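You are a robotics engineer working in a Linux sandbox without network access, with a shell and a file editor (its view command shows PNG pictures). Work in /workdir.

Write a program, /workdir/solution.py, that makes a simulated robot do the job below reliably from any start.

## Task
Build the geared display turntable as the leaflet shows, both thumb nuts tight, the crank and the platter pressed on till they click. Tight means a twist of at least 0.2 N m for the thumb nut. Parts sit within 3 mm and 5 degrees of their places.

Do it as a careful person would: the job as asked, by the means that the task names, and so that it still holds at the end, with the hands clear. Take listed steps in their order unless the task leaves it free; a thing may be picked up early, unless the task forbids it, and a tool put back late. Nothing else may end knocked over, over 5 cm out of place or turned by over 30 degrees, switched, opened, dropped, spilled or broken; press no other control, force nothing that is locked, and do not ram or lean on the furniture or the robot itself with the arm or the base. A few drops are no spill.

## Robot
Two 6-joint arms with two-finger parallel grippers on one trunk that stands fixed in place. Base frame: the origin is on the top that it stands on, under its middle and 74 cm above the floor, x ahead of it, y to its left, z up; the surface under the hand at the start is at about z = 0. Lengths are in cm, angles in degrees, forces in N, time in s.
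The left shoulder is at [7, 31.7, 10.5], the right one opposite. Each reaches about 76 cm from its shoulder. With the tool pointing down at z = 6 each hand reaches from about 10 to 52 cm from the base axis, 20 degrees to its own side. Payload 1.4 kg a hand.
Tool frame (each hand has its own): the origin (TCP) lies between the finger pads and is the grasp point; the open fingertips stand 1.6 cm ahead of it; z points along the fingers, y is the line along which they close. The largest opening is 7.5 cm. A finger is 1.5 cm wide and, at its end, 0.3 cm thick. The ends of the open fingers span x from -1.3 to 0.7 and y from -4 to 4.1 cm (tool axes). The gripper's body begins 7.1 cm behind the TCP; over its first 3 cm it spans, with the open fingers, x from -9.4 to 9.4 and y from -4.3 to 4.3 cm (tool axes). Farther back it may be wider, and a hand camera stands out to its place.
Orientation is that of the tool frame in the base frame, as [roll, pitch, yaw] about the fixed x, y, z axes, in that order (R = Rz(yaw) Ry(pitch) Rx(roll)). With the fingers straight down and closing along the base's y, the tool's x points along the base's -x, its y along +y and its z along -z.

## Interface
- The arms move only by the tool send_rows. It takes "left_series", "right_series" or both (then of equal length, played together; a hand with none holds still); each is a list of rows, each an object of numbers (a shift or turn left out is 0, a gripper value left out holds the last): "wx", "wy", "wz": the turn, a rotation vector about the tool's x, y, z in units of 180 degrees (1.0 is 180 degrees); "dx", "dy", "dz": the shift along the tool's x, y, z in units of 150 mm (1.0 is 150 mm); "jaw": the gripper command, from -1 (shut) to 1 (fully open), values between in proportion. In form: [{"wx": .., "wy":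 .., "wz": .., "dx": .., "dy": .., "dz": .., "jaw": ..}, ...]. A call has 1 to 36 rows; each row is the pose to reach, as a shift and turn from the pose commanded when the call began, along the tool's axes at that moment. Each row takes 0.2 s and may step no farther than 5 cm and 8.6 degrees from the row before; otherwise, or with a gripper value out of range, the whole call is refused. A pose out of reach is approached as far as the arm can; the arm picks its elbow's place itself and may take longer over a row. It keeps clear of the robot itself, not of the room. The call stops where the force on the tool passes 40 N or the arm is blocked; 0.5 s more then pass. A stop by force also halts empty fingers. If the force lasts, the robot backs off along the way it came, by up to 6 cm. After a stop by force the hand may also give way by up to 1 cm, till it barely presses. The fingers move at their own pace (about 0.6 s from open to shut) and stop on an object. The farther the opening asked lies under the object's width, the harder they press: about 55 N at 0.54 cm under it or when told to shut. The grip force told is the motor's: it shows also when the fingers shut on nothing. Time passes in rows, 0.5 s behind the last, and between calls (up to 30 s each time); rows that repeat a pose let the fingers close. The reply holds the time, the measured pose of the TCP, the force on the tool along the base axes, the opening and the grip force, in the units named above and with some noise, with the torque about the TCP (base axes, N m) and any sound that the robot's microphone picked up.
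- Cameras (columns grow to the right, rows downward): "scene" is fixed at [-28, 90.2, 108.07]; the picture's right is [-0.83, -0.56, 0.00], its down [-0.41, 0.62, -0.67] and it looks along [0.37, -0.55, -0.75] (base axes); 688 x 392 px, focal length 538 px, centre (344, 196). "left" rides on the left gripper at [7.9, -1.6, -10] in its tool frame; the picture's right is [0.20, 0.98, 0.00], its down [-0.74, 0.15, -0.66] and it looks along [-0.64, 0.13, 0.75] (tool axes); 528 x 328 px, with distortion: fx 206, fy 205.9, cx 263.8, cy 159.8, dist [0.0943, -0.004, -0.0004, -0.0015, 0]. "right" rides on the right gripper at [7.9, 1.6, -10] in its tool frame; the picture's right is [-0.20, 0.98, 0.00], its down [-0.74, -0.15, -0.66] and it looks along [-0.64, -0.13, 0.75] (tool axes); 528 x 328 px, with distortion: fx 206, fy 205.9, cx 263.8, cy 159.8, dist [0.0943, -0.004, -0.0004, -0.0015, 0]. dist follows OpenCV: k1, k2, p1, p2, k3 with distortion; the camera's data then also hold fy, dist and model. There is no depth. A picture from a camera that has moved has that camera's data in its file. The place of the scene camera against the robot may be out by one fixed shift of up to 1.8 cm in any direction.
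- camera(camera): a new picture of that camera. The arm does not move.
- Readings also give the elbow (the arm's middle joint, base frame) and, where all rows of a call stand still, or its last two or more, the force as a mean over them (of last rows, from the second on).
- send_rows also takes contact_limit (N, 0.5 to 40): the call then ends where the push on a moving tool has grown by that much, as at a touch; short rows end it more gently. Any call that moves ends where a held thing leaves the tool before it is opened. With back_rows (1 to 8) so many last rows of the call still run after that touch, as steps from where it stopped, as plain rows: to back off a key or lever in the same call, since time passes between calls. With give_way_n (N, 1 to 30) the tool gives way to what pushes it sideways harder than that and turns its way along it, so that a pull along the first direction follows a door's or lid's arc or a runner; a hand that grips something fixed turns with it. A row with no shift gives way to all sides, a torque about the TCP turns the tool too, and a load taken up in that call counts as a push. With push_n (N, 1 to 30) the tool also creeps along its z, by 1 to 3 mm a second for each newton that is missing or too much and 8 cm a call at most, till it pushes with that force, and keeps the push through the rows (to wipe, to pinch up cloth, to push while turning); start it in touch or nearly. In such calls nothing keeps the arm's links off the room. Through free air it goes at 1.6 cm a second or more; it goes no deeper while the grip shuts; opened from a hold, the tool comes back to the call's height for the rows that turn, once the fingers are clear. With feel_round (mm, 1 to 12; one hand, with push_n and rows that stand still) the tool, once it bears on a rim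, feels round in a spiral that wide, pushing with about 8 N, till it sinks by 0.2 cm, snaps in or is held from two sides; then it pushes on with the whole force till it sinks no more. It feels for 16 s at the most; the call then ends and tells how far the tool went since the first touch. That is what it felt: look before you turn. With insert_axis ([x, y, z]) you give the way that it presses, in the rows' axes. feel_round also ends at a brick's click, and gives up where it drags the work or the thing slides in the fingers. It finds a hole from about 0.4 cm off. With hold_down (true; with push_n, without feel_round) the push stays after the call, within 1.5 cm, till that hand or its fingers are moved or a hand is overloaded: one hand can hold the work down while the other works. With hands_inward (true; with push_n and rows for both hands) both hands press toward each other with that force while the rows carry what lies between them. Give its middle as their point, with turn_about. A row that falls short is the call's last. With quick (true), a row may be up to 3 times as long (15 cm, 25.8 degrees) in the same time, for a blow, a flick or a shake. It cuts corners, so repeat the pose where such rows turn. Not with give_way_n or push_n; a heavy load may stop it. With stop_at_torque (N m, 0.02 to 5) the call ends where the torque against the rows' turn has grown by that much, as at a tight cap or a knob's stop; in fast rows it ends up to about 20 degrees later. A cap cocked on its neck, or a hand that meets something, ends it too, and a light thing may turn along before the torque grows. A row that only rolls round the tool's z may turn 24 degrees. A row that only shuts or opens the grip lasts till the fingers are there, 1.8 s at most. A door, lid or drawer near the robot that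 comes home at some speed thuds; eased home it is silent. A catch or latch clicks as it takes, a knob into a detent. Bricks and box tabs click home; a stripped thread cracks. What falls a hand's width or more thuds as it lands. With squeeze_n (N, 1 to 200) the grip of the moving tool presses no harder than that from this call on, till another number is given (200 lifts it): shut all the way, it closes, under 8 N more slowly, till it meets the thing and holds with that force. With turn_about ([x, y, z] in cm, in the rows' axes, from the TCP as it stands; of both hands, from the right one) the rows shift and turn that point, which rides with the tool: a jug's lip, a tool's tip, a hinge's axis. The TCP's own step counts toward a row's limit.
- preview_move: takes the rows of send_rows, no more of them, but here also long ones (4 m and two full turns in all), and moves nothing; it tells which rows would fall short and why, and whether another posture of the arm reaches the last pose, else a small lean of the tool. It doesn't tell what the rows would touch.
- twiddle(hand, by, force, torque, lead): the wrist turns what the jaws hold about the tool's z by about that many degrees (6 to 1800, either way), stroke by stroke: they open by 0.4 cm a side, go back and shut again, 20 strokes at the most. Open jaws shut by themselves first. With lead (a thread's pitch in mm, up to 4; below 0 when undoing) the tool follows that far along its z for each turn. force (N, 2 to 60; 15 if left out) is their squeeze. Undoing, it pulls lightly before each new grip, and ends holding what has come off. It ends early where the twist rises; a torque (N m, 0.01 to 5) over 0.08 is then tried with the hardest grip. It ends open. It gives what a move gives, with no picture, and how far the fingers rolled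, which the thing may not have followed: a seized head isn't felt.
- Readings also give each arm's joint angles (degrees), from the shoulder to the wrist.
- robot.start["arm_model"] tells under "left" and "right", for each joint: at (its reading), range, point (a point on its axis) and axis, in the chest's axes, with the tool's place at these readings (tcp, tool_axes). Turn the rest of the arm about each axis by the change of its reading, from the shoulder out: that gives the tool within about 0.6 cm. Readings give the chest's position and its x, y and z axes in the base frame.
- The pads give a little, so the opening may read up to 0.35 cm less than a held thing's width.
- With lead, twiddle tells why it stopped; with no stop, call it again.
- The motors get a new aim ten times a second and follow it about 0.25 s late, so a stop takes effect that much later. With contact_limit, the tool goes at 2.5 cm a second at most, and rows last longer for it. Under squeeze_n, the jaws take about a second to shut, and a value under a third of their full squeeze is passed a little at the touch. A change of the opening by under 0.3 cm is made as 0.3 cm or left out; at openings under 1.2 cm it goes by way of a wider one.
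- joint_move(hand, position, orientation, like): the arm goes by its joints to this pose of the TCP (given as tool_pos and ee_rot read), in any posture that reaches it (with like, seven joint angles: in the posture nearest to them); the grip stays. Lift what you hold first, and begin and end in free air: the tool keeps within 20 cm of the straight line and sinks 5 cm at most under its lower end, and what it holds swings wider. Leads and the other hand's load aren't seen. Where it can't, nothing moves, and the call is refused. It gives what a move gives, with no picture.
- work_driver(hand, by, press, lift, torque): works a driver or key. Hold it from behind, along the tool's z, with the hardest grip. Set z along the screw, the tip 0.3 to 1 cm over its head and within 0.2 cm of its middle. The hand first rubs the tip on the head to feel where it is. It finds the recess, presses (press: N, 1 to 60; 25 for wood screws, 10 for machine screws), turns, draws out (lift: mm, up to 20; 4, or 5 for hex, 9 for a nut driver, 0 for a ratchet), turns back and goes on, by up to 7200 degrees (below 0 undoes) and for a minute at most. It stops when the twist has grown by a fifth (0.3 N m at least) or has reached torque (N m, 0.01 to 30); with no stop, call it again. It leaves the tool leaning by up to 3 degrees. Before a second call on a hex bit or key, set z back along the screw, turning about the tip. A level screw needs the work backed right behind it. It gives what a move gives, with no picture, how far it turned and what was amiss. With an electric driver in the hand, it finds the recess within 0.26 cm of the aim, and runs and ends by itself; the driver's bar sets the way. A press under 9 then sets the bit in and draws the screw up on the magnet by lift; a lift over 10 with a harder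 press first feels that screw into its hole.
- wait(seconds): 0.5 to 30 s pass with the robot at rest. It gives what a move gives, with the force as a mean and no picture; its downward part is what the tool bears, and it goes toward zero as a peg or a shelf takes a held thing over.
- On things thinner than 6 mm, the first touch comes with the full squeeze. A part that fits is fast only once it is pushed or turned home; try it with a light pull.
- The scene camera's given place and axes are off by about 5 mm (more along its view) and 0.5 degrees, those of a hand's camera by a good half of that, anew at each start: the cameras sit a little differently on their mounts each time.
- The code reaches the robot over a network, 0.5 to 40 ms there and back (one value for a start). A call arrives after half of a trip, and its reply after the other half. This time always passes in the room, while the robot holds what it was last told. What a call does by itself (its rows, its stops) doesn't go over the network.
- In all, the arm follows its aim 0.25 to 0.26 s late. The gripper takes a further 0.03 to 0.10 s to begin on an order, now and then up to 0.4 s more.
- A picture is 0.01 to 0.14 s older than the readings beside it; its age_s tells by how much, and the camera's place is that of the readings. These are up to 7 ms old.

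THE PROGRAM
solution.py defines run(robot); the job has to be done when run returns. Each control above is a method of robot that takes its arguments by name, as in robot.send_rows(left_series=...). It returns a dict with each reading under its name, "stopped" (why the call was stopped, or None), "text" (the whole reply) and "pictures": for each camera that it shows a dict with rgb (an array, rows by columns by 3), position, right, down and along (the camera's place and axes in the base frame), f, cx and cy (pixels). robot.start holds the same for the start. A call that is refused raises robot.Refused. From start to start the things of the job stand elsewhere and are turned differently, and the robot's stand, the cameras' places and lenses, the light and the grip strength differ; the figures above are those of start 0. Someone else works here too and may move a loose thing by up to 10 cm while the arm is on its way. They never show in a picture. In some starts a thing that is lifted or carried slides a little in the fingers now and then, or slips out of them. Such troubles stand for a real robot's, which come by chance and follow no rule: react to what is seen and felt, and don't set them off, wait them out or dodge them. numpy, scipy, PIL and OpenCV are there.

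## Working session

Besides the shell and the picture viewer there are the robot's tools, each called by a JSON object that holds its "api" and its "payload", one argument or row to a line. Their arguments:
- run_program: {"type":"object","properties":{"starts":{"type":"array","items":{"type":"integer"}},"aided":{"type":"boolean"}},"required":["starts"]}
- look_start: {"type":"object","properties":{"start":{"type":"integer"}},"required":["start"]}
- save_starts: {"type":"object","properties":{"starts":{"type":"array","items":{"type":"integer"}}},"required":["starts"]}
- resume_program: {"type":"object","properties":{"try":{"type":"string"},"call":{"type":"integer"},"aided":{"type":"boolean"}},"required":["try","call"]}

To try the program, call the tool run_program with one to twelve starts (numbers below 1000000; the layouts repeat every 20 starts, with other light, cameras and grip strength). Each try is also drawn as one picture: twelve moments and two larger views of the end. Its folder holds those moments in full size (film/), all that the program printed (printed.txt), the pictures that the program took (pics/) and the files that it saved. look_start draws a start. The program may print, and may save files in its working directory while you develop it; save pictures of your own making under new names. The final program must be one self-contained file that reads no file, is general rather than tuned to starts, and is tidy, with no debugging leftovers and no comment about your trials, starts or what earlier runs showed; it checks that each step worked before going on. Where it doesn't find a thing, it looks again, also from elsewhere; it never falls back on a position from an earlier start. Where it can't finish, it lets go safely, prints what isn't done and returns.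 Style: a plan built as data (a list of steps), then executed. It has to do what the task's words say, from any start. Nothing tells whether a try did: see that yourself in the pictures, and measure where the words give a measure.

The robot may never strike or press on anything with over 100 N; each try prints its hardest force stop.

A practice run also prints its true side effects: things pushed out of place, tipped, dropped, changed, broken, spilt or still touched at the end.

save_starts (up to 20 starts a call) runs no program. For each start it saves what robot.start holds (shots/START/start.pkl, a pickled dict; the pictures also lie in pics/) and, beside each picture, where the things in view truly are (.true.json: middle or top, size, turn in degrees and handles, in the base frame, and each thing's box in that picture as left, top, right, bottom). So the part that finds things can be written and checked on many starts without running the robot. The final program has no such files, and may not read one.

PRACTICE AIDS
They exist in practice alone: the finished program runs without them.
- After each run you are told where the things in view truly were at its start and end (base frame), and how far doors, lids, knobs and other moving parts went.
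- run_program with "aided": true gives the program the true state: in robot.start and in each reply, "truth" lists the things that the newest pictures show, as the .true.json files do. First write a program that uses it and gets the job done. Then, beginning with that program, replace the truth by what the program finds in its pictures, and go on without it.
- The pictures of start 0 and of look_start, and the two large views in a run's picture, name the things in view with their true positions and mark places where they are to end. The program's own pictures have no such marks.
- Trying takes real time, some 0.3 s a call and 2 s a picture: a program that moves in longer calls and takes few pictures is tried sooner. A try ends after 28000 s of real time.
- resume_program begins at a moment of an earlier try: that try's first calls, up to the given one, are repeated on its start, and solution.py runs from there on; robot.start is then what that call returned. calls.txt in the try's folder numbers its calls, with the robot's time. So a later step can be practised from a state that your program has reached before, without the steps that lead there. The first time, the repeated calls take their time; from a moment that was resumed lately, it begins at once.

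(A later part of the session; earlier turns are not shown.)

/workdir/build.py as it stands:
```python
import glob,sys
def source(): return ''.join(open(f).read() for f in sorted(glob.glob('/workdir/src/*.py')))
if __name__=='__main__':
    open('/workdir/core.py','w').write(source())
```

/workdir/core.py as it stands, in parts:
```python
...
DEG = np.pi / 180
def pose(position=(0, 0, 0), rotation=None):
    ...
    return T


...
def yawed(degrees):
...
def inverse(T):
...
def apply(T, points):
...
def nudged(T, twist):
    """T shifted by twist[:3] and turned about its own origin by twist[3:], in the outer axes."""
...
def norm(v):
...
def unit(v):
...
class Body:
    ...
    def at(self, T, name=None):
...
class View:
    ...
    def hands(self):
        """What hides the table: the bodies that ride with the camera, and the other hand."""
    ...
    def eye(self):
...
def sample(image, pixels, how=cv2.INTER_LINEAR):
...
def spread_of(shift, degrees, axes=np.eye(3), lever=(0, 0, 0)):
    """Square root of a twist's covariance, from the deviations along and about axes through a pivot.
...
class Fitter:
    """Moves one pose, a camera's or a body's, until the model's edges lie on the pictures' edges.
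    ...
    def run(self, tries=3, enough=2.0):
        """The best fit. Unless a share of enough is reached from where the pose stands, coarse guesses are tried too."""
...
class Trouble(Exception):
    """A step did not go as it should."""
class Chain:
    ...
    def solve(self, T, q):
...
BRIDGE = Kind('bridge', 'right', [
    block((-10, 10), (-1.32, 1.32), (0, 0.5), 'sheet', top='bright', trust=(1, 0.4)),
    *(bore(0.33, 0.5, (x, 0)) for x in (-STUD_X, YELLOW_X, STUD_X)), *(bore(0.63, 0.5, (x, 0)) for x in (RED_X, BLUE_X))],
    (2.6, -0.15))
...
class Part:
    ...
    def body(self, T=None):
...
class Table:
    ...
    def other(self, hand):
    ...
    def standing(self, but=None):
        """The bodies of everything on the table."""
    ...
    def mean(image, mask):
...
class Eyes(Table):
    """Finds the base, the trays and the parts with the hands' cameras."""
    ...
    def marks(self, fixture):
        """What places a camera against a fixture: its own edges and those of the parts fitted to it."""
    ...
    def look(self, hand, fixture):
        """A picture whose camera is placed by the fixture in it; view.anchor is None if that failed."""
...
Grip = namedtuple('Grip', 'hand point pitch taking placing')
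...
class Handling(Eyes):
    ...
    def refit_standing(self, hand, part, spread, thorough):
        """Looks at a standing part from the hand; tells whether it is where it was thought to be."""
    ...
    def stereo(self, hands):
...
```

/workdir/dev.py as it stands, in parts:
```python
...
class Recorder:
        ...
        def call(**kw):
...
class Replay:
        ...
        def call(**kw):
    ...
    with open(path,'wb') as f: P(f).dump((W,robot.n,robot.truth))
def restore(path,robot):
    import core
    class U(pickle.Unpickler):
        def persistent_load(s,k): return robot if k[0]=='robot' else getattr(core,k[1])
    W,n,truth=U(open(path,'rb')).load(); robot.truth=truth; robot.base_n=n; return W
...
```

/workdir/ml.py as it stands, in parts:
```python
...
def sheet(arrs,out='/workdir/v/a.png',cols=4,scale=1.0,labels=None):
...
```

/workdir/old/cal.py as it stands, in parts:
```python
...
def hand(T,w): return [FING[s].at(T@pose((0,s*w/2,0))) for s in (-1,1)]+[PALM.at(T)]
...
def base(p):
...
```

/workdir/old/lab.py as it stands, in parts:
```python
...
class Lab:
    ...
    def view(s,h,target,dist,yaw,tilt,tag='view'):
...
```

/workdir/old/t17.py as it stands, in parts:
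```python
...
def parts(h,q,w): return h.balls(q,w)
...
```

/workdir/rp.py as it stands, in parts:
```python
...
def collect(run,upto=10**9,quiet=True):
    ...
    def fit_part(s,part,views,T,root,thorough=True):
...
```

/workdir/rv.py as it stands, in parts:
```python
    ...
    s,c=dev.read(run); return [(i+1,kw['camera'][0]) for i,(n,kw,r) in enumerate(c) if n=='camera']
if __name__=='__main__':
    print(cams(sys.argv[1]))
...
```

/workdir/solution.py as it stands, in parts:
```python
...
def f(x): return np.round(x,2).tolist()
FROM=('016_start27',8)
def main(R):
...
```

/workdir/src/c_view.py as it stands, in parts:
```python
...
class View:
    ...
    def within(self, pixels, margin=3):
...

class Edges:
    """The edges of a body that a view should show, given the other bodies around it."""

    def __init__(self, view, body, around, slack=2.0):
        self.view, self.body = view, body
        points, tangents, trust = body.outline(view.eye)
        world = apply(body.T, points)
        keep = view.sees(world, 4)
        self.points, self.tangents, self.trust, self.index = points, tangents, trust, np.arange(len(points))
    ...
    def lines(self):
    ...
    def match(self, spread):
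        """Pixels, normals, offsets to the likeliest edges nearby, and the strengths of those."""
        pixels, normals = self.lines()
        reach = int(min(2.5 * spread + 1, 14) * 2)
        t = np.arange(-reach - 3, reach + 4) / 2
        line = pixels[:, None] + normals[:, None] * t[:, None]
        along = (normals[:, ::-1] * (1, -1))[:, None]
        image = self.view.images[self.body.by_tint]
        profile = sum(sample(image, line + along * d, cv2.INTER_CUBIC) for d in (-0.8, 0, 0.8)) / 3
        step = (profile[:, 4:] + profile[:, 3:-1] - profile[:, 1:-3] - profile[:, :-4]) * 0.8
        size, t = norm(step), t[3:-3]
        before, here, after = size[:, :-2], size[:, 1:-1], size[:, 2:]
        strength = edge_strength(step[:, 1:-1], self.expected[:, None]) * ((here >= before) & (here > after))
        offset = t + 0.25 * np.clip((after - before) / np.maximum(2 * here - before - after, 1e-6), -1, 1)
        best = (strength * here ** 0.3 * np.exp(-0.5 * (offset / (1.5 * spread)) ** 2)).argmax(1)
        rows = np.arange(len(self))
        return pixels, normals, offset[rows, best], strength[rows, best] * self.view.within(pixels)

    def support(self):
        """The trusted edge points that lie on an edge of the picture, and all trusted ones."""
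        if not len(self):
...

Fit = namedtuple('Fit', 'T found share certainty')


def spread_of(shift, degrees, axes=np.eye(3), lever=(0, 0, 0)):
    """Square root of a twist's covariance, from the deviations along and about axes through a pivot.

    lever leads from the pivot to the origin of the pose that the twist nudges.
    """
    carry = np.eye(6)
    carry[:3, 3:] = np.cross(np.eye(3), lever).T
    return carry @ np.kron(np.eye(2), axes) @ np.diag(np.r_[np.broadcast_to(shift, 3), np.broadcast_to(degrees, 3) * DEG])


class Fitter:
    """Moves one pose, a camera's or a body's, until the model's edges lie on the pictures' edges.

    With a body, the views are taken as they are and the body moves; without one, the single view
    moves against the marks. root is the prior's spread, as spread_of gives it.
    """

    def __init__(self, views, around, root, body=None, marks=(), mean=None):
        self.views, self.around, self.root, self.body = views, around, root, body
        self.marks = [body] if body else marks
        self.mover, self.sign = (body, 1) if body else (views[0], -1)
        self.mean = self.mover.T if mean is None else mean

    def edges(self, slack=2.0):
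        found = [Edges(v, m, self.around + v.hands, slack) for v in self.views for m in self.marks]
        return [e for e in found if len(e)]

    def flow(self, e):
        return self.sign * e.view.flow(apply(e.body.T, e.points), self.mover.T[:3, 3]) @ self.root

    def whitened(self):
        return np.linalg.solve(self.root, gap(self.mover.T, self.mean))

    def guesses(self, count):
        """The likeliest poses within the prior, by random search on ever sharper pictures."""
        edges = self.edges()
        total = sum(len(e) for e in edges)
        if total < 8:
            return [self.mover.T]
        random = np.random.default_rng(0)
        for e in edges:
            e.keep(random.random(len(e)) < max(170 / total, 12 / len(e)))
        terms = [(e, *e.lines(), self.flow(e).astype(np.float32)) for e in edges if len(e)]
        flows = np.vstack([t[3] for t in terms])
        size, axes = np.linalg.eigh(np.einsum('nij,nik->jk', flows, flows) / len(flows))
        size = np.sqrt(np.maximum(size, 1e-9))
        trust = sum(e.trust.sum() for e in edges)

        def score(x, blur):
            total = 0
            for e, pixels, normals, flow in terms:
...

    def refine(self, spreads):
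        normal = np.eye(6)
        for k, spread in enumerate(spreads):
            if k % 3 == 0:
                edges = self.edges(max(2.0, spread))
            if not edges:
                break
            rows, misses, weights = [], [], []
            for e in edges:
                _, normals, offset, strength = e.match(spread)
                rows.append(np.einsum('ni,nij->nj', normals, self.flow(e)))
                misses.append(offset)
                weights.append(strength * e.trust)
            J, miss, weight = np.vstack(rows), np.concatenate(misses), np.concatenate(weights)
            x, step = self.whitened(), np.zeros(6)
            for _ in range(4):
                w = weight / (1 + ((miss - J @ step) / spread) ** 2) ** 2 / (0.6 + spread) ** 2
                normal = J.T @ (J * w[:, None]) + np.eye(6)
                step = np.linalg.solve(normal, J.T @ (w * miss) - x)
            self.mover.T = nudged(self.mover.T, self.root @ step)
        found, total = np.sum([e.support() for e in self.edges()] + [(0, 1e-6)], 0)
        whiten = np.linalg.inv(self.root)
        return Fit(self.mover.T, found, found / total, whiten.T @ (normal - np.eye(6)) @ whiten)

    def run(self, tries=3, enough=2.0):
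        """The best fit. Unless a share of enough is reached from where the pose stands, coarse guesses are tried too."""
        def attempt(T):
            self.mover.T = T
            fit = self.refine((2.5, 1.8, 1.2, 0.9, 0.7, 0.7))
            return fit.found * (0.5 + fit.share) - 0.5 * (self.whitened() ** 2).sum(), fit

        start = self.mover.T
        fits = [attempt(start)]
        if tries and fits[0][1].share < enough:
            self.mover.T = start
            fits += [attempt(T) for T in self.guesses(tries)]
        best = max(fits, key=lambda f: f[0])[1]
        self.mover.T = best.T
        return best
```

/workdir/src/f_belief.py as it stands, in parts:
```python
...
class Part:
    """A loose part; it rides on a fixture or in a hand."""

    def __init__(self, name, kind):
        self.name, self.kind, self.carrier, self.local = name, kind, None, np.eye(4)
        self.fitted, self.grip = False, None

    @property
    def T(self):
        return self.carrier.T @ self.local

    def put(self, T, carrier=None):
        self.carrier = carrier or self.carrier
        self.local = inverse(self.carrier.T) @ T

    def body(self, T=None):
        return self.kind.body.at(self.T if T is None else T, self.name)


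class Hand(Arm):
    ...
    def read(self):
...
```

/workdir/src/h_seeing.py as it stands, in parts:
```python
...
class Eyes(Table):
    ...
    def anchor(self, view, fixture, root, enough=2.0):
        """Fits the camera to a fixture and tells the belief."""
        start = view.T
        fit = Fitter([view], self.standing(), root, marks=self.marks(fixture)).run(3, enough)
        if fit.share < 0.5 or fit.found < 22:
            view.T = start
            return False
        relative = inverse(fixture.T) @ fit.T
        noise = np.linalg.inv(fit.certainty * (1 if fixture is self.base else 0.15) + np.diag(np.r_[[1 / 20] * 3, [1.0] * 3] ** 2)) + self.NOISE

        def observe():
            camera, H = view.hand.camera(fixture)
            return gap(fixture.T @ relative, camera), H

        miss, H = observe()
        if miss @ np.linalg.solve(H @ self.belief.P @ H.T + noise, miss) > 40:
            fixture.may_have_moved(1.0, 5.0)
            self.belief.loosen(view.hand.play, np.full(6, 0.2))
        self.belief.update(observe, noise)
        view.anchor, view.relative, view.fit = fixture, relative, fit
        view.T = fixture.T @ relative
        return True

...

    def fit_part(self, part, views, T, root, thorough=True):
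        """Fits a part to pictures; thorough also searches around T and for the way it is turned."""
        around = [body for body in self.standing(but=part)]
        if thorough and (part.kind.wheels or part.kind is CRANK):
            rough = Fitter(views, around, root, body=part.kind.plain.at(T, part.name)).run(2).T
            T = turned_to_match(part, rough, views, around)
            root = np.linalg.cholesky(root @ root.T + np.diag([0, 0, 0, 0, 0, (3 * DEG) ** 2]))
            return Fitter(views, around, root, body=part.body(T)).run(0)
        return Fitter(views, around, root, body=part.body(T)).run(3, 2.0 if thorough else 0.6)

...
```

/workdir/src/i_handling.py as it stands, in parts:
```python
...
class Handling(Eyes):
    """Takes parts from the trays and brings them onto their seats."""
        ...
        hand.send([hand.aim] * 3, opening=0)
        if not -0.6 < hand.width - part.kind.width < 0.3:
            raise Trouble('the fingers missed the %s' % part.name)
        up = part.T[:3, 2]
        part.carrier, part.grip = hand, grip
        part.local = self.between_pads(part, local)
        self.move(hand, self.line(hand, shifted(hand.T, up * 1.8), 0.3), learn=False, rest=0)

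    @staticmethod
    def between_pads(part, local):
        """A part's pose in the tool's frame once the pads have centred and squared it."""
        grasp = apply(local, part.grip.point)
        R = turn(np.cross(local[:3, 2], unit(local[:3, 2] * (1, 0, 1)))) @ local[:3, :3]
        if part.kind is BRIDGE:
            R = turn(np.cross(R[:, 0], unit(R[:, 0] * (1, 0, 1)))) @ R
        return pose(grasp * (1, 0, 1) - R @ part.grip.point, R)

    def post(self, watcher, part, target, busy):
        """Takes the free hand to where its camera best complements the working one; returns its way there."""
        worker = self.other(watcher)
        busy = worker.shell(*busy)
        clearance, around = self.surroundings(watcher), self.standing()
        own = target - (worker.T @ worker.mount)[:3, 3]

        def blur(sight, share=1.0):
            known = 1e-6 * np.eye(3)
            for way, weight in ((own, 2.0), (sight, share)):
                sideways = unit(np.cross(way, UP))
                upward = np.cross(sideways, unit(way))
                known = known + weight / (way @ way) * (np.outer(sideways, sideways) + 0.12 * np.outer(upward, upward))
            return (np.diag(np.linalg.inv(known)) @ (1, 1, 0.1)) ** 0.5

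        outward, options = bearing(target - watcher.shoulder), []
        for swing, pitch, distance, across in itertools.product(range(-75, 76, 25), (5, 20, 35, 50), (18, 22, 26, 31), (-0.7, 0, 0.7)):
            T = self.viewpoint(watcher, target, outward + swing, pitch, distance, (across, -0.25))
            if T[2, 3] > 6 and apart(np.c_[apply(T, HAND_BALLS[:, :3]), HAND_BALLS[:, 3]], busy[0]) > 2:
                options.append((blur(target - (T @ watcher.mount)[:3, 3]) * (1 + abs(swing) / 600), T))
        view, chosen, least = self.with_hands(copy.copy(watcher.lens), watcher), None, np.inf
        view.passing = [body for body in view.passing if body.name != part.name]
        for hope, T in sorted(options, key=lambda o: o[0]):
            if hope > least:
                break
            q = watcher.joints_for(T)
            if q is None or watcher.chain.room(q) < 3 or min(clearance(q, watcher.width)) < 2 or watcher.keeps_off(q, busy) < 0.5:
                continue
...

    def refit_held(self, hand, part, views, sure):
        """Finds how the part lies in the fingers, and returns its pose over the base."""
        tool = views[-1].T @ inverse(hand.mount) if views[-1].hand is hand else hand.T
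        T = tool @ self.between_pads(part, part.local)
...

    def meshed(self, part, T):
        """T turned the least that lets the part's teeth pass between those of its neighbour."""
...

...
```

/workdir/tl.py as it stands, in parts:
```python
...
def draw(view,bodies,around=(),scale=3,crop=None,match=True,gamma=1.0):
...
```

View /workdir/v/a.png

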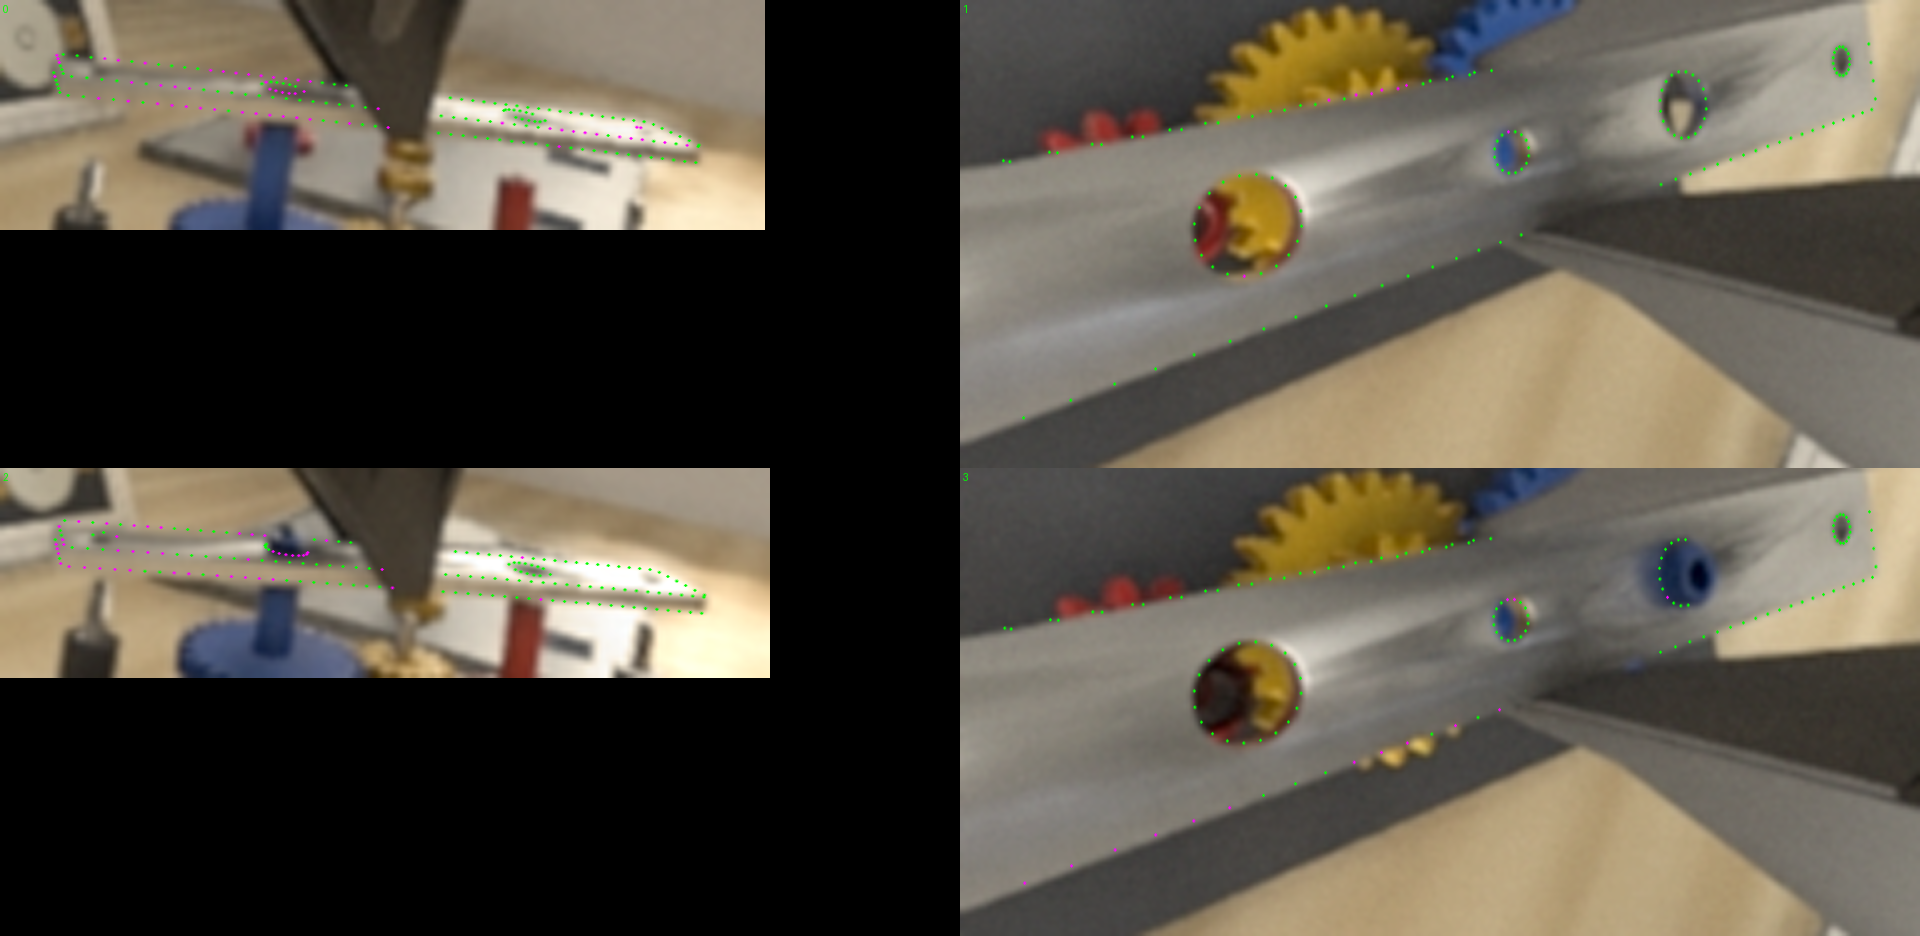

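```bash
cd /workdir; cat > t23.py <<'E'
from rp import *
L=collect('017_start27')
B=pose((24.97,1.62,0),yawed(40))
for e in L[3:]:
    t=[t for t in e['truth'] if t['name']=='bridge'][0]
    U=inverse(e['base'])@e['fit'].T; tr=apply(inverse(B),t['centre'])
    single=[Fitter([v],e['around'],spread_of((.4,.1,.01) if v.hand.side=='left' else (.3,.1,.3),.3,e['base'][:3,:3]),body=e['part'].body(e['fit'].T)).run(0) for v in e['views']]
    print(e['n'],apply(U,(0,0,.25)),tr,t['tilt'],[apply(inverse(e['base'])@s.T,(0,0,.25)) for s in single],[np.sqrt(np.diag(np.linalg.inv(v.fit.certainty+1e-3*np.eye(6))))[:3] for v in e['views']])
ims=[]
for e in L:
    if e['n'] in(73,):
        for v in e['views']: ims.append(draw(v,e['W'].marks(e['W'].base)[:9],[e['part'].body(e['fit'].T)],4 if v.hand.side=='right' else 5,'auto',gamma=.6))
ims=[np.rot90(a).copy() if a.shape[0]>a.shape[1] else a[::-1,::-1].copy() for a in ims]
sheet(ims,cols=2)
E
python t23.py
```

```text
16 [-0.09  0.07  9.65] [0.06 0.18 9.4 ] 1 [array([-0.04,  0.09,  9.65]), array([-0.1 ,  0.07,  9.68])] [array([0.27, 0.11, 0.31]), array([0.61, 1.02, 0.25])]
25 [0.01 0.02 8.09] [0.14 0.12 7.9 ] 1 [array([0.14, 0.05, 8.08]), array([-0.01,  0.01,  8.12])] [array([0.27, 0.11, 0.31]), array([0.48, 0.67, 0.17])]
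30 [-0.03  0.08  7.86] [0.14 0.12 7.7 ] 1 [array([0.09, 0.11, 7.86]), array([-0.05,  0.08,  7.9 ])] [array([0.29, 0.11, 0.32]), array([0.52, 0.7 , 0.18])]
39 [ 0.04 -0.03  7.84] [0.22 0.05 7.7 ] 1 [array([0.  , 0.03, 7.83]), array([ 0.01, -0.03,  7.88])] [array([0.28, 0.11, 0.32]), array([0.52, 0.95, 0.22])]
42 [ 0.04 -0.03  7.83] [0.22 0.05 7.7 ] 1 [array([0.08, 0.02, 7.83]), array([ 0.01, -0.03,  7.88])] [array([0.28, 0.11, 0.32]), array([0.53, 1.04, 0.23])]
47 [-0.06  0.05  6.98] [0.14 0.12 6.8 ] 1 [array([-0.03,  0.1 ,  6.98]), array([-0.09,  0.05,  7.04])] [array([0.29, 0.11, 0.32]), array([0.19, 0.18, 0.1 ])]
49 [-0.06  0.05  6.98] [0.14 0.12 6.8 ] 1 [array([0.01, 0.1 , 6.97]), array([-0.09,  0.05,  7.03])] [array([0.29, 0.11, 0.32]), array([0.19, 0.18, 0.1 ])]
58 [0.05 0.03 6.73] [0.22 0.05 6.6 ] 1 [array([0.18, 0.08, 6.72]), array([0.02, 0.02, 6.79])] [array([0.28, 0.11, 0.3 ]), array([0.21, 0.13, 0.1 ])]
64 [0.1  0.03 6.72] [0.28 0.13 6.6 ] 1 [array([0.09, 0.07, 6.72]), array([0.06, 0.03, 6.79])] [array([0.28, 0.11, 0.3 ]), array([0.21, 0.14, 0.1 ])]
73 [0.07 0.01 6.72] [0.22 0.05 6.6 ] 1 [array([0.18, 0.05, 6.71]), array([0.04, 0.01, 6.78])] [array([0.27, 0.1 , 0.29]), array([0.19, 0.13, 0.09])]
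83 [-0.15 -0.04  5.9 ] [ 0.01 -0.03  5.7 ] 6 [array([-0.01, -0.05,  5.9 ]), array([-0.14, -0.04,  5.88])] [array([0.3 , 0.11, 0.32]), array([0.1 , 0.09, 0.07])]
83 [-0.17 -0.05  5.85] [ 0.01 -0.03  5.7 ] 6 [array([-0.13, -0.01,  5.85]), array([-0.22, -0.04,  5.96])] [array([0.3 , 0.11, 0.32]), array([0.1 , 0.09, 0.07])]
89 [-0.12 -0.02  5.67] [0.07 0.04 5.6 ] 8 [array([-0.11,  0.01,  5.67]), array([-0.15, -0.02,  5.74])] [array([0.3 , 0.11, 0.32]), array([0.16, 0.12, 0.08])]
94 [-0.13 -0.02  5.68] [ 0.15 -0.02  5.6 ] 7 [array([-0.04,  0.  ,  5.68]), array([-0.15, -0.01,  5.74])] [array([0.27, 0.1 , 0.27]), array([0.07, 0.07, 0.09])]
```

View /workdir/v/a.png

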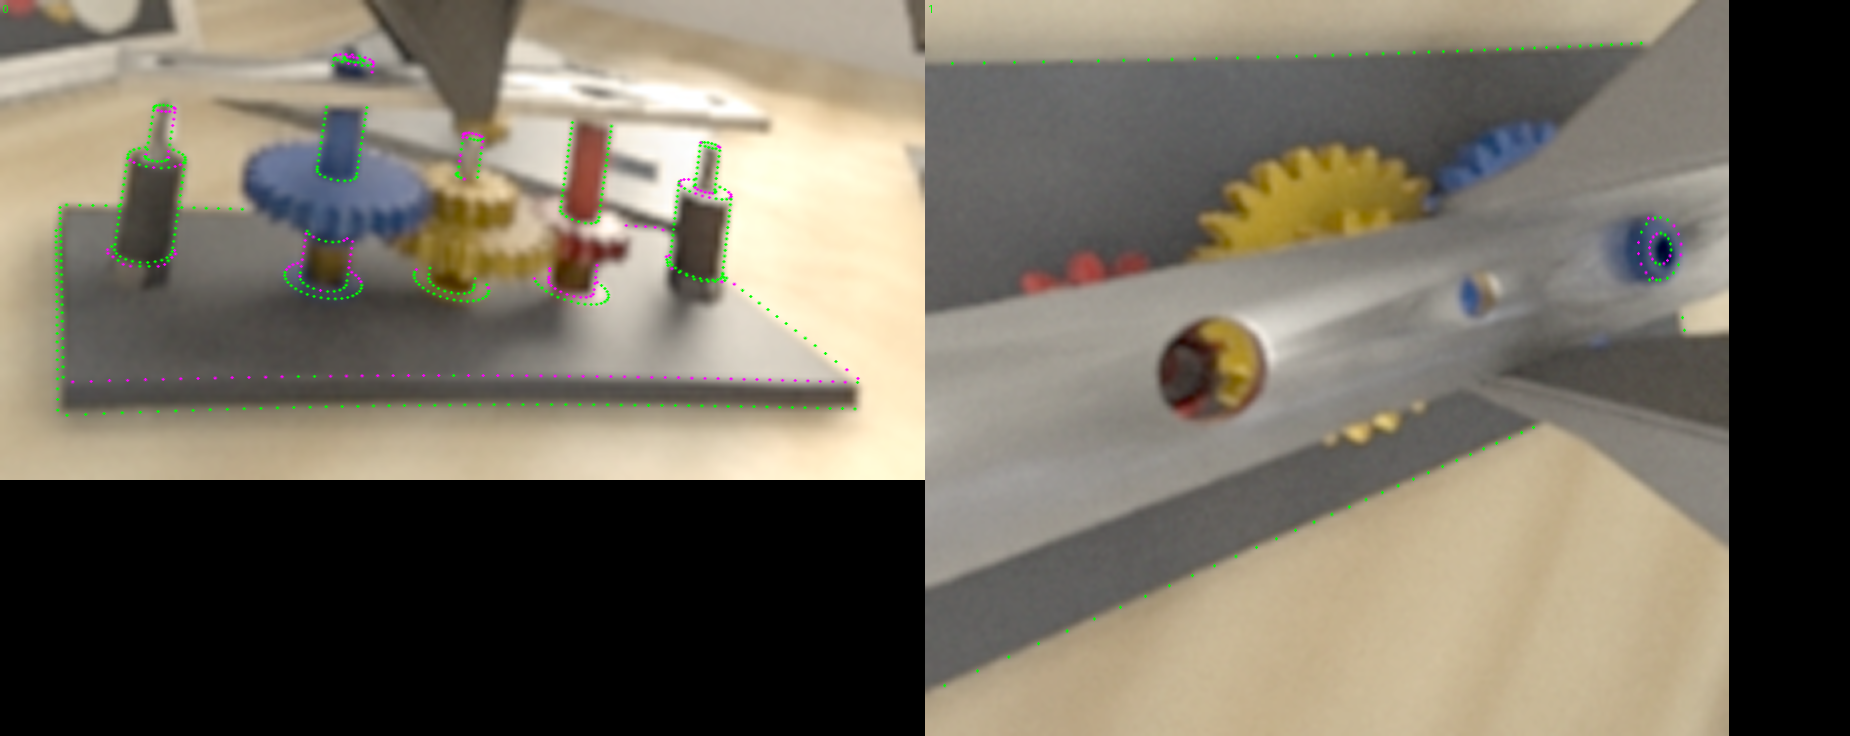

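```bash
cd /workdir; python - <<'E'
p='src/c_view.py'; s=open(p).read()
s=s.replace("Fit = namedtuple('Fit', 'T found share certainty')","Fit = namedtuple('Fit', 'T found share certainty slip')")
s=s.replace('''    moves against the marks. root is the prior's spread, as spread_of gives it.
    """

    def __init__(self, views, around, root, body=None, marks=(), mean=None):
        self.views, self.around, self.root, self.body = views, around, root, body
        self.marks = [body] if body else marks
        self.mover, self.sign = (body, 1) if body else (views[0], -1)
        self.mean = self.mover.T if mean is None else mean

    def edges(self, slack=2.0):
        found = [Edges(v, m, self.around + v.hands, slack) for v in self.views for m in self.marks]
        return [e for e in found if len(e)]

    def flow(self, e):
        return self.sign * e.view.flow(apply(e.body.T, e.points), self.mover.T[:3, 3]) @ self.root
''','''    moves against the marks. root is the prior's spread, as spread_of gives it. slip is the spread
    of a twist by which the first view may see the body elsewhere than the others do.
    """

    def __init__(self, views, around, root, body=None, marks=(), slip=None):
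        self.views, self.around, self.root, self.body = views, around, root, body
        self.marks = [[body] if body else marks] * len(views)
        self.mover, self.sign = (body, 1) if body else (views[0], -1)
        self.mean = self.mover.T
        self.twin, self.slip = copy.copy(self.mover), np.zeros((6, 6))
        if slip is not None:
            self.marks[0], self.slip = [self.twin], slip

    def place(self, T, slipped=np.zeros(6)):
        self.mover.T, self.twin.T = T, nudged(T, self.slip @ slipped)

    def edges(self, slack=2.0):
        found = [Edges(v, m, self.around + v.hands, slack) for v, marks in zip(self.views, self.marks) for m in marks]
        return [e for e in found if len(e)]

    def flow(self, e):
        return self.sign * e.view.flow(apply(e.body.T, e.points), self.mover.T[:3, 3])
''')
s=s.replace("terms = [(e, *e.lines(), self.flow(e).astype(np.float32)) for e in edges if len(e)]","terms = [(e, *e.lines(), (self.flow(e) @ self.root).astype(np.float32)) for e in edges if len(e)]")
a=s.index("    def refine(self")
s=s[:a]+'''    def refine(self, spreads):
        normal, slipped = np.eye(12), np.zeros(6)
        for k, spread in enumerate(spreads):
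            if k % 3 == 0:
                edges = self.edges(max(2.0, spread))
            if not edges:
                break
            rows, misses, weights = [], [], []
            for e in edges:
                _, normals, offset, strength = e.match(spread)
                rows.append(np.einsum('ni,nij->nj', normals, self.flow(e)) @ np.c_[self.root, self.slip * (e.body is self.twin)])
                misses.append(offset)
                weights.append(strength * e.trust)
            J, miss, weight = np.vstack(rows), np.concatenate(misses), np.concatenate(weights)
            x, step = np.r_[self.whitened(), slipped], np.zeros(12)
            for _ in range(4):
                w = weight / (1 + ((miss - J @ step) / spread) ** 2) ** 2 / (0.6 + spread) ** 2
                normal = J.T @ (J * w[:, None]) + np.eye(12)
                step = np.linalg.solve(normal, J.T @ (w * miss) - x)
            slipped = slipped + step[6:]
            self.place(nudged(self.mover.T, self.root @ step[:6]), slipped)
        found, total = np.sum([e.support() for e in self.edges()] + [(0, 1e-6)], 0)
        whiten = np.linalg.inv(self.root)
        fit = Fit(self.mover.T, found, found / total, whiten.T @ (normal[:6, :6] - np.eye(6)) @ whiten, self.slip @ slipped)
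        return found * (0.5 + fit.share) - 0.5 * (self.whitened() ** 2).sum() - 0.5 * slipped @ slipped, fit

    def run(self, tries=3, enough=2.0):
        """The best fit. Unless a share of enough is reached from where the pose stands, coarse guesses are tried too."""
        def attempt(T):
            self.place(T)
            return self.refine((2.5, 1.8, 1.2, 0.9, 0.7, 0.7))

        fits = [attempt(self.mean)]
        if tries and fits[0][1].share < enough:
            self.place(self.mean)
            fits += [attempt(T) for T in self.guesses(tries)]
        best = max(fits, key=lambda f: f[0])[1]
        self.place(best.T)
        return best
'''
s=s.replace('''def spread_of(shift, degrees, axes=np.eye(3), lever=(0, 0, 0)):''','''def carried(lever):
    """Turns a twist about a pivot into the same motion's twist about the point that lever leads to."""
    carry = np.eye(6)
    carry[:3, 3:] = np.cross(np.eye(3), lever).T
    return carry


def spread_of(shift, degrees, axes=np.eye(3), lever=(0, 0, 0)):''').replace('''    carry = np.eye(6)
    carry[:3, 3:] = np.cross(np.eye(3), lever).T
    return carry @ np.kron(np.eye(2), axes) @ np.diag(np.r_[np.broadcast_to(shift, 3), np.broadcast_to(degrees, 3) * DEG])''','''    deviations = np.r_[np.broadcast_to(shift, 3), np.broadcast_to(degrees, 3) * DEG]
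    return carried(lever) @ np.kron(np.eye(2), axes) @ np.diag(deviations)''')
open(p,'w').write(s)

p='src/h_seeing.py'; s=open(p).read()
s=s.replace('''    def fit_part(self, part, views, T, root, thorough=True):''','''    def fit_part(self, part, views, T, root, thorough=True, slip=None):''')
s=s.replace("        around = [body for body in self.standing(but=part)]\n","        around = self.standing(but=part)\n")
s=s.replace("body=part.kind.plain.at(T, part.name)).run(2).T","body=part.kind.plain.at(T, part.name), slip=slip).run(2).T").replace("return Fitter(views, around, root, body=part.body(T)).run(0)","return Fitter(views, around, root, body=part.body(T), slip=slip).run(0)").replace("return Fitter(views, around, root, body=part.body(T)).run(3, 2.0","return Fitter(views, around, root, body=part.body(T), slip=slip).run(3, 2.0")
s=s.replace('''        view.anchor, view.relative, view.fit = fixture, relative, fit
''','''        H = observe()[1]
        view.anchor, view.relative, view.doubt = fixture, relative, H @ self.belief.P @ H.T + self.NOISE
        view.fit = fit
''')
open(p,'w').write(s)

p='src/f_belief.py'; s=open(p).read()
s=s.replace('''    """A loose part; it rides on a fixture or in a hand."""

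    def __init__(self, name, kind):
        self.name, self.kind, self.carrier, self.local = name, kind, None, np.eye(4)
        self.fitted, self.grip = False, None

    @property
    def T(self):
        return self.carrier.T @ self.local

    def put(self, T, carrier=None):
        self.carrier = carrier or self.carrier
        self.local = inverse(self.carrier.T) @ T
''','''    """A loose part; it rides on a fixture or in a hand. amends is what the latest pictures add to the hand's pose."""

    amends = np.eye(4)

    def __init__(self, name, kind):
        self.name, self.kind, self.carrier, self.local = name, kind, None, np.eye(4)
        self.fitted, self.grip = False, None

    @property
    def T(self):
        return self.amends @ self.carrier.T @ self.local

    def put(self, T, carrier=None):
        self.carrier = carrier or self.carrier
        self.local, self.amends = inverse(self.carrier.T) @ T, np.eye(4)
''')
open(p,'w').write(s)

p='src/i_handling.py'; s=open(p).read()
a=s.index("    def refit_held(self"); b=s.index("    def meshed(self")
s=s[:a]+'''    @staticmethod
    def doubt_at(view, point, depth):
        """The covariance of where a view places a thing at point; its distance is the least sure."""
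        carry, sight = carried(point - view.eye), np.r_[unit(point - view.eye), 0, 0, 0]
        return carry @ view.doubt @ carry.T + depth ** 2 * np.outer(sight, sight)

    def refit_held(self, hand, part, views, sure):
        """Finds how the part lies in the fingers and where it is over the base."""
        tool = views[-1].T @ inverse(hand.mount) if views[-1].hand is hand else hand.T
        T = tool @ self.between_pads(part, part.local)
        axes = np.c_[np.cross(tool[:3, 1], T[:3, 2]), tool[:3, 1], T[:3, 2]]
        lever = T[:3, 3] - apply(tool, (0, 0, 1))
        spin = 0.5 if part.kind is BRIDGE else 2.0
        own = self.doubt_at(views[-1], T[:3, 3], 0.15)
        both = own + self.doubt_at(views[0], T[:3, 3], 0.3)
        for loose in (False, True)[not sure:]:
            root = spread_of((0.2, 0.04, 0.3), (0.6, 3, spin), axes, lever) if loose else \\
                spread_of((0.05, 0.03, 0.06), (0.5, 0.7, spin / 2), axes, lever)
            fit = self.fit_part(part, views, T, root, loose, None if views[0].hand is hand else np.linalg.cholesky(both))
            if fit.share > 0.6:
                break
        part.fit = fit
        if fit.share < 0.4 or fit.found < 14:
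            raise Trouble('the %s is not seen in the fingers' % part.name)
        part.local = inverse(tool) @ fit.T
        part.amends = nudged(fit.T, own @ np.linalg.solve(both, fit.slip)) @ inverse(hand.T @ part.local)
        return part.T

'''+s[b:]
open(p,'w').write(s)
E
python build.py; cat > t23.py <<'E'
from rp import *
B=pose((24.97,1.62,0),yawed(40))
rh=core.Handling.refit_held
def refit(s,hand,part,views,sure):
    T=rh(s,hand,part,views,sure); R=s.link.robot
    t=min([t for t in R.truth if t['name']==part.kind.name],key=lambda t:norm(t['centre']-T[:3,3])); mid=(0,0,part.kind.height/2)
    U=inverse(s.base.T)@T; M=carried(T[:3,3]-views[-1].eye)
    print('T',R.n,part.kind.name,apply(U,mid)-apply(inverse(B),t['centre']),'raw',apply(inverse(s.base.T)@part.fit.T,mid)-apply(inverse(B),t['centre']),part.fit.slip[:3]@B[:3,:3],np.sqrt(np.diag(M@views[-1].doubt@M.T))[:3],f'{part.fit.share:.2f}',file=sys.stderr)
    return T
core.Handling.refit_held=refit
L=collect(sys.argv[1])
E
python t23.py 017_start27
```

```text
Traceback (most recent call last):
  File "/workdir/t23.py", line 11, in <module>
    L=collect(sys.argv[1])
  File "/workdir/rp.py", line 13, in collect
    with contextlib.redirect_stdout(io.StringIO() if quiet else sys.stdout): m.main(R)
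                                                                             ~~~~~~^^^
  File "/workdir/runs/017_start27/solution.py", line 8, in main
    W=dev.restore(f'/workdir/runs/{FROM[0]}/state{FROM[1]}.pkl',R); W.__class__=Job
  File "/workdir/dev.py", line 53, in restore
    W,n,truth=U(open(path,'rb')).load(); robot.truth=truth; robot.base_n=n; return W
              ~~~~~~~~~~~~~~~~~~~~~~~^^
TypeError: Fit.__new__() missing 1 required positional argument: 'slip'
```

```bash
cd /workdir; sed -i 's/^    import core\n    class U/XX/' dev.py; python - <<'E'
s=open('dev.py').read()
s=s.replace("def restore(path,robot):\n    import core\n","def restore(path,robot):\n    import core\n    core.Fit.__new__.__defaults__=(None,)\n")
open('dev.py','w').write(s)
E
cat > t23.py <<'E'
from rp import *
B=pose((24.97,1.62,0),yawed(40))
def report(s,hand,part,views):
    R=s.link.robot; T=part.T
    t=min([t for t in R.truth if t['name']==part.kind.name],key=lambda t:norm(t['centre']-T[:3,3])); mid=(0,0,part.kind.height/2)
    U=inverse(s.base.T)@T; M=carried(T[:3,3]-views[-1].eye)
    e,raw=apply(U,mid)-apply(inverse(B),t['centre']),apply(inverse(s.base.T)@part.fit.T,mid)-apply(inverse(B),t['centre'])
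    return e,raw,part.fit.slip[:3]@B[:3,:3],np.sqrt(np.diag(M@views[-1].doubt@M.T))[:3],part.fit.share
def openloop(run,state,n0,k,side,end):
    R=dev.Replay(run,n0); W=dev.restore(state,R); W.__class__=Job; part=W.parts[k]; hand=W.hands[side]; C=R.calls; out=[]; held=False; first=True
    while R.n<end:
        nm,kw,r=C[R.n]
        if nm=='camera':
            if not held: W.refit_standing(hand,part,0.3,first); first=False
            elif C[R.n+1][0]=='camera' and kw['camera']!=side:
                V=W.stereo([W.other(hand),hand]); W.refit_held(hand,part,V,len(out)>0); out.append((R.n,*report(W,hand,part,V)))
            else: W.look(W.hands[kw['camera']],W.base)
        else:
            jaw=kw.get(side+'_series',[{}])[-1].get('jaw')
            if jaw==-1:
                local=inverse(hand.T)@part.T; part.grip=Grip(hand,part.kind.grasp if k<8 else np.array([0,0,-.1]),0,0,0); part.carrier=hand; part.local=W.between_pads(part,local); held=True
            elif held and jaw is not None: break
            W.link.call(nm,**kw)
    return out
if __name__=='__main__':
    for o in openloop('017_start27','runs/016_start27/state8.pkl',0,8,'right',90): print(*o)
    for k in range(8):
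        n0=pickle.Unpickler; R=dev.Replay('016_start27'); dev.restore(f'runs/016_start27/state{k}.pkl',R); n0=R.base_n
        O=openloop('016_start27',f'runs/016_start27/state{k}.pkl',n0,k,'left',506)
        print(k,len(O),'new',np.mean([o[1] for o in O],0),np.std([o[1] for o in O],0),'raw',np.mean([o[2] for o in O],0),'slip',np.mean([o[3] for o in O],0),np.mean([o[4] for o in O],0),round(np.mean([o[5] for o in O]),2))
E
python t23.py
```

```text
16 [-0.11 -0.12  0.18] [-0.17 -0.1   0.3 ] [ 0.07 -0.01 -0.14] [0.06 0.05 0.05] 0.7298663410147729
25 [-0.08 -0.11  0.09] [-0.16 -0.1   0.24] [ 0.08  0.02 -0.18] [0.06 0.05 0.06] 0.8097876436512771
30 [-0.14 -0.05  0.1 ] [-0.21 -0.03  0.23] [ 0.08  0.02 -0.14] [0.06 0.05 0.05] 0.8214668199475508
39 [-0.15 -0.08  0.09] [-0.22 -0.07  0.21] [ 0.07  0.02 -0.14] [0.06 0.05 0.05] 0.816622189474316
42 [-0.15 -0.08  0.09] [-0.22 -0.07  0.21] [ 0.06  0.01 -0.15] [0.06 0.05 0.04] 0.826609755929534
47 [-0.18 -0.07  0.15] [-0.24 -0.06  0.28] [ 0.07  0.01 -0.15] [0.06 0.05 0.05] 0.8058199560703911
49 [-0.16 -0.08  0.15] [-0.23 -0.06  0.28] [ 0.08  0.   -0.16] [0.05 0.05 0.04] 0.8029048319558878
58 [-0.14 -0.03  0.1 ] [-0.22 -0.02  0.24] [ 0.11  0.05 -0.15] [0.05 0.05 0.05] 0.8221173184160804
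64 [-0.16 -0.1   0.1 ] [-0.24 -0.09  0.24] [ 0.09  0.03 -0.16] [0.05 0.05 0.04] 0.8225406298026791
73 [-0.11 -0.05  0.1 ] [-0.2  -0.03  0.24] [ 0.11  0.04 -0.16] [0.05 0.04 0.04] 0.8190542164639475
83 [-0.18 -0.    0.24] [-0.2   0.    0.27] [ 0.02  0.01 -0.02] [0.05 0.04 0.05] 0.6134981574141118
89 [-0.19 -0.06  0.08] [-0.24 -0.05  0.17] [ 0.09  0.06 -0.09] [0.05 0.05 0.04] 0.7594414816390844
0 6 new [-0.07 -0.13  0.17] [0.03 0.02 0.04] raw [-0.07 -0.14  0.17] slip [-0.01  0.01 -0.01] [0.04 0.04 0.04] 0.66
1 7 new [-0.02  0.15  0.12] [0.03 0.04 0.05] raw [-0.02  0.16  0.13] slip [ 0.01 -0.01 -0.  ] [0.04 0.04 0.04] 0.64
2 5 new [-0.03  0.04  0.21] [0.05 0.06 0.06] raw [-0.03  0.05  0.22] slip [ 0.   -0.01 -0.01] [0.04 0.04 0.04] 0.64
3 7 new [ 0.02 -0.01  0.07] [0.03 0.01 0.03] raw [0.01 0.03 0.09] slip [ 0.03 -0.06 -0.  ] [0.04 0.04 0.04] 0.73
4 7 new [-0.03  0.01  0.15] [0.03 0.04 0.04] raw [-0.04  0.    0.13] slip [ 0.03 -0.02  0.04] [0.04 0.04 0.04] 0.68
5 6 new [-0.    0.04  0.15] [0.03 0.02 0.03] raw [-0.01  0.04  0.13] slip [ 0.01 -0.03  0.05] [0.04 0.04 0.04] 0.68
6 6 new [-0.02 -0.02  0.16] [0.02 0.04 0.04] raw [-0.02  0.02  0.2 ] slip [ 0.   -0.04 -0.04] [0.04 0.04 0.04] 0.66
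7 5 new [0.01 0.1  0.16] [0.03 0.03 0.03] raw [0.   0.09 0.14] slip [0.02 0.01 0.03] [0.04 0.05 0.04] 0.69
```

```bash
cd /workdir; cat > t24.py <<'E'
from t23 import *
rec=[]
an=core.Eyes.anchor
def anchor(s,view,fixture,root,enough=2.0):
    ok=an(s,view,fixture,root,enough)
    if ok and fixture is s.base:
        for m in s.marks(fixture):
            e=Edges(view,m,s.standing()+view.hands)
            if not len(e): continue
            p,n,o,st=e.match(0.8); a=sample(view.rgb,p+n*(o[:,None]+2)).sum(1); b=sample(view.rgb,p+n*(o[:,None]-2)).sum(1)
            c=(a-b)/(a+b+1); ok_=(st>.4)&(abs(o)<1.2)
            plate=(abs(e.points[:,1])>4)|(abs(e.points[:,0])>10.5)
            for k in np.flatnonzero(ok_): rec.append((view.hand.side,'plate' if plate[k] else m.name.split()[0]+('rest' if m.name=='base' else ''),abs(c[k]),o[k]*np.sign(c[k])))
    return ok
core.Eyes.anchor=anchor
for k in(0,3,5,7):
    R=dev.Replay('016_start27'); dev.restore(f'runs/016_start27/state{k}.pkl',R)
    openloop('016_start27',f'runs/016_start27/state{k}.pkl',R.base_n,k,'left',506)
import collections
G=collections.defaultdict(list)
for side,nm,c,o in rec: G[nm,side,min(int(c/.2),2)].append(o)
for k in sorted(G): print(k,len(G[k]),round(np.mean(G[k]),2),round(np.std(G[k]),2))
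E
python t24.py
```

```text
('axle', 'left', 0) 429 0.03 0.6
('axle', 'left', 1) 359 0.04 0.6
('axle', 'left', 2) 137 0.15 0.42
('axle', 'right', 0) 444 -0.06 0.6
('axle', 'right', 1) 135 -0.07 0.64
('axle', 'right', 2) 18 0.34 0.65
('baserest', 'left', 0) 2031 -0.09 0.52
('baserest', 'left', 1) 2301 -0.12 0.47
('baserest', 'left', 2) 1445 -0.21 0.52
('baserest', 'right', 0) 1748 -0.05 0.49
('baserest', 'right', 1) 1536 -0.03 0.49
('baserest', 'right', 2) 468 0.03 0.59
('double', 'left', 0) 16 0.55 0.31
('double', 'left', 1) 16 0.44 0.28
('double', 'right', 0) 68 0.06 0.41
('double', 'right', 1) 25 -0.09 0.19
('plate', 'left', 0) 230 0.07 0.34
('plate', 'left', 1) 1719 -0.17 0.27
('plate', 'left', 2) 744 -0.2 0.15
('plate', 'right', 0) 346 0.32 0.44
('plate', 'right', 1) 1690 -0.12 0.38
('plate', 'right', 2) 513 -0.21 0.28
('small', 'left', 0) 281 0.0 0.57
('small', 'left', 1) 263 0.07 0.47
('small', 'left', 2) 287 0.11 0.42
('small', 'right', 0) 226 -0.1 0.49
('small', 'right', 1) 283 -0.04 0.44
('small', 'right', 2) 70 0.05 0.57
('spacer', 'left', 0) 15 0.14 0.43
('spacer', 'left', 1) 48 0.2 0.36
('spacer', 'left', 2) 136 0.15 0.32
('spacer', 'right', 0) 24 0.48 0.33
('spacer', 'right', 1) 63 0.26 0.23
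('spacer', 'right', 2) 69 0.05 0.14
('tall', 'left', 0) 233 -0.36 0.38
('tall', 'left', 1) 75 -0.31 0.4
('tall', 'left', 2) 97 -0.13 0.54
('tall', 'right', 0) 228 0.1 0.45
('tall', 'right', 1) 152 -0.11 0.4
('tall', 'right', 2) 4 -0.67 0.16
```

```bash
cd /workdir; python - <<'E'
p='src/c_view.py'; s=open(p).read()
s=s.replace('''        rows = np.arange(len(self))
        return pixels, normals, offset[rows, best], strength[rows, best] * self.view.within(pixels)
''','''        rows = np.arange(len(self))
        behind, ahead = (profile[rows, best + k].sum(-1) for k in (0, 6))
        glare = GLARE * np.clip((ahead - behind) / (ahead + behind + 1) / 0.35, -1, 1)
        return pixels, normals, offset[rows, best] + glare, strength[rows, best] * self.view.within(pixels)
''').replace("class Edges:","GLARE = 0.3     # pixels by which a bright thing spills over a dark one\n\n\nclass Edges:")
open(p,'w').write(s)
E
python build.py; cat > t25.py <<'E'
from t23 import *
core.GLARE=float(sys.argv[1])
for k in range(8):
    R=dev.Replay('016_start27'); dev.restore(f'runs/016_start27/state{k}.pkl',R)
    O=openloop('016_start27',f'runs/016_start27/state{k}.pkl',R.base_n,k,'left',506)
    print(core.GLARE,k,len(O),'new',np.mean([o[1] for o in O],0),'slip',np.mean([o[3] for o in O],0),round(np.mean([o[5] for o in O]),2))
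O=openloop('017_start27','runs/016_start27/state8.pkl',0,8,'right',80); print('bridge',np.mean([o[1] for o in O],0),'slip',np.mean([o[3] for o in O],0),round(np.mean([o[5] for o in O]),2))
E
python t25.py 0.3 > v/o1.txt & python t25.py 0.55 > v/o2.txt; wait; cat v/o1.txt v/o2.txt
```

```text
0.3 0 6 new [-0.06 -0.15  0.11] slip [-0.01 -0.   -0.01] 0.65
0.3 1 7 new [-0.03  0.14  0.16] slip [-0.    0.01  0.  ] 0.64
0.3 2 5 new [-0.02  0.02  0.15] slip [ 0.   -0.03 -0.02] 0.64
0.3 3 7 new [ 0.02 -0.02  0.06] slip [ 0.03 -0.04  0.01] 0.72
0.3 4 7 new [-0.02  0.01  0.15] slip [-0.01 -0.05  0.05] 0.67
0.3 5 6 new [-0.01  0.03  0.14] slip [-0.04 -0.04  0.09] 0.67
0.3 6 6 new [ 0.   -0.    0.16] slip [-0.03 -0.11 -0.07] 0.65
0.3 7 5 new [-0.    0.09  0.12] slip [ 0.01 -0.06 -0.03] 0.7
bridge [-0.19 -0.07  0.08] slip [ 0.06  0.04 -0.07] 0.81
0.55 0 6 new [-0.03 -0.1   0.03] slip [ 0.   -0.01 -0.01] 0.64
0.55 1 7 new [-0.03  0.14  0.21] slip [-0.01  0.02  0.01] 0.63
0.55 2 5 new [-0.03  0.18  0.24] slip [-0.01 -0.01  0.01] 0.6
0.55 3 7 new [ 0.01 -0.03  0.05] slip [ 0.03 -0.04 -0.  ] 0.69
0.55 4 7 new [-0.02  0.03  0.16] slip [-0.01 -0.04  0.05] 0.63
0.55 5 6 new [-0.03  0.04  0.14] slip [-0.04 -0.03  0.1 ] 0.65
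0.55 6 6 new [0.03 0.05 0.2 ] slip [-0.03 -0.11 -0.07] 0.61
0.55 7 5 new [-0.01  0.08  0.1 ] slip [ 0.   -0.08 -0.06] 0.67
bridge [-0.24 -0.07  0.07] slip [ 0.04  0.03 -0.  ] 0.78
```

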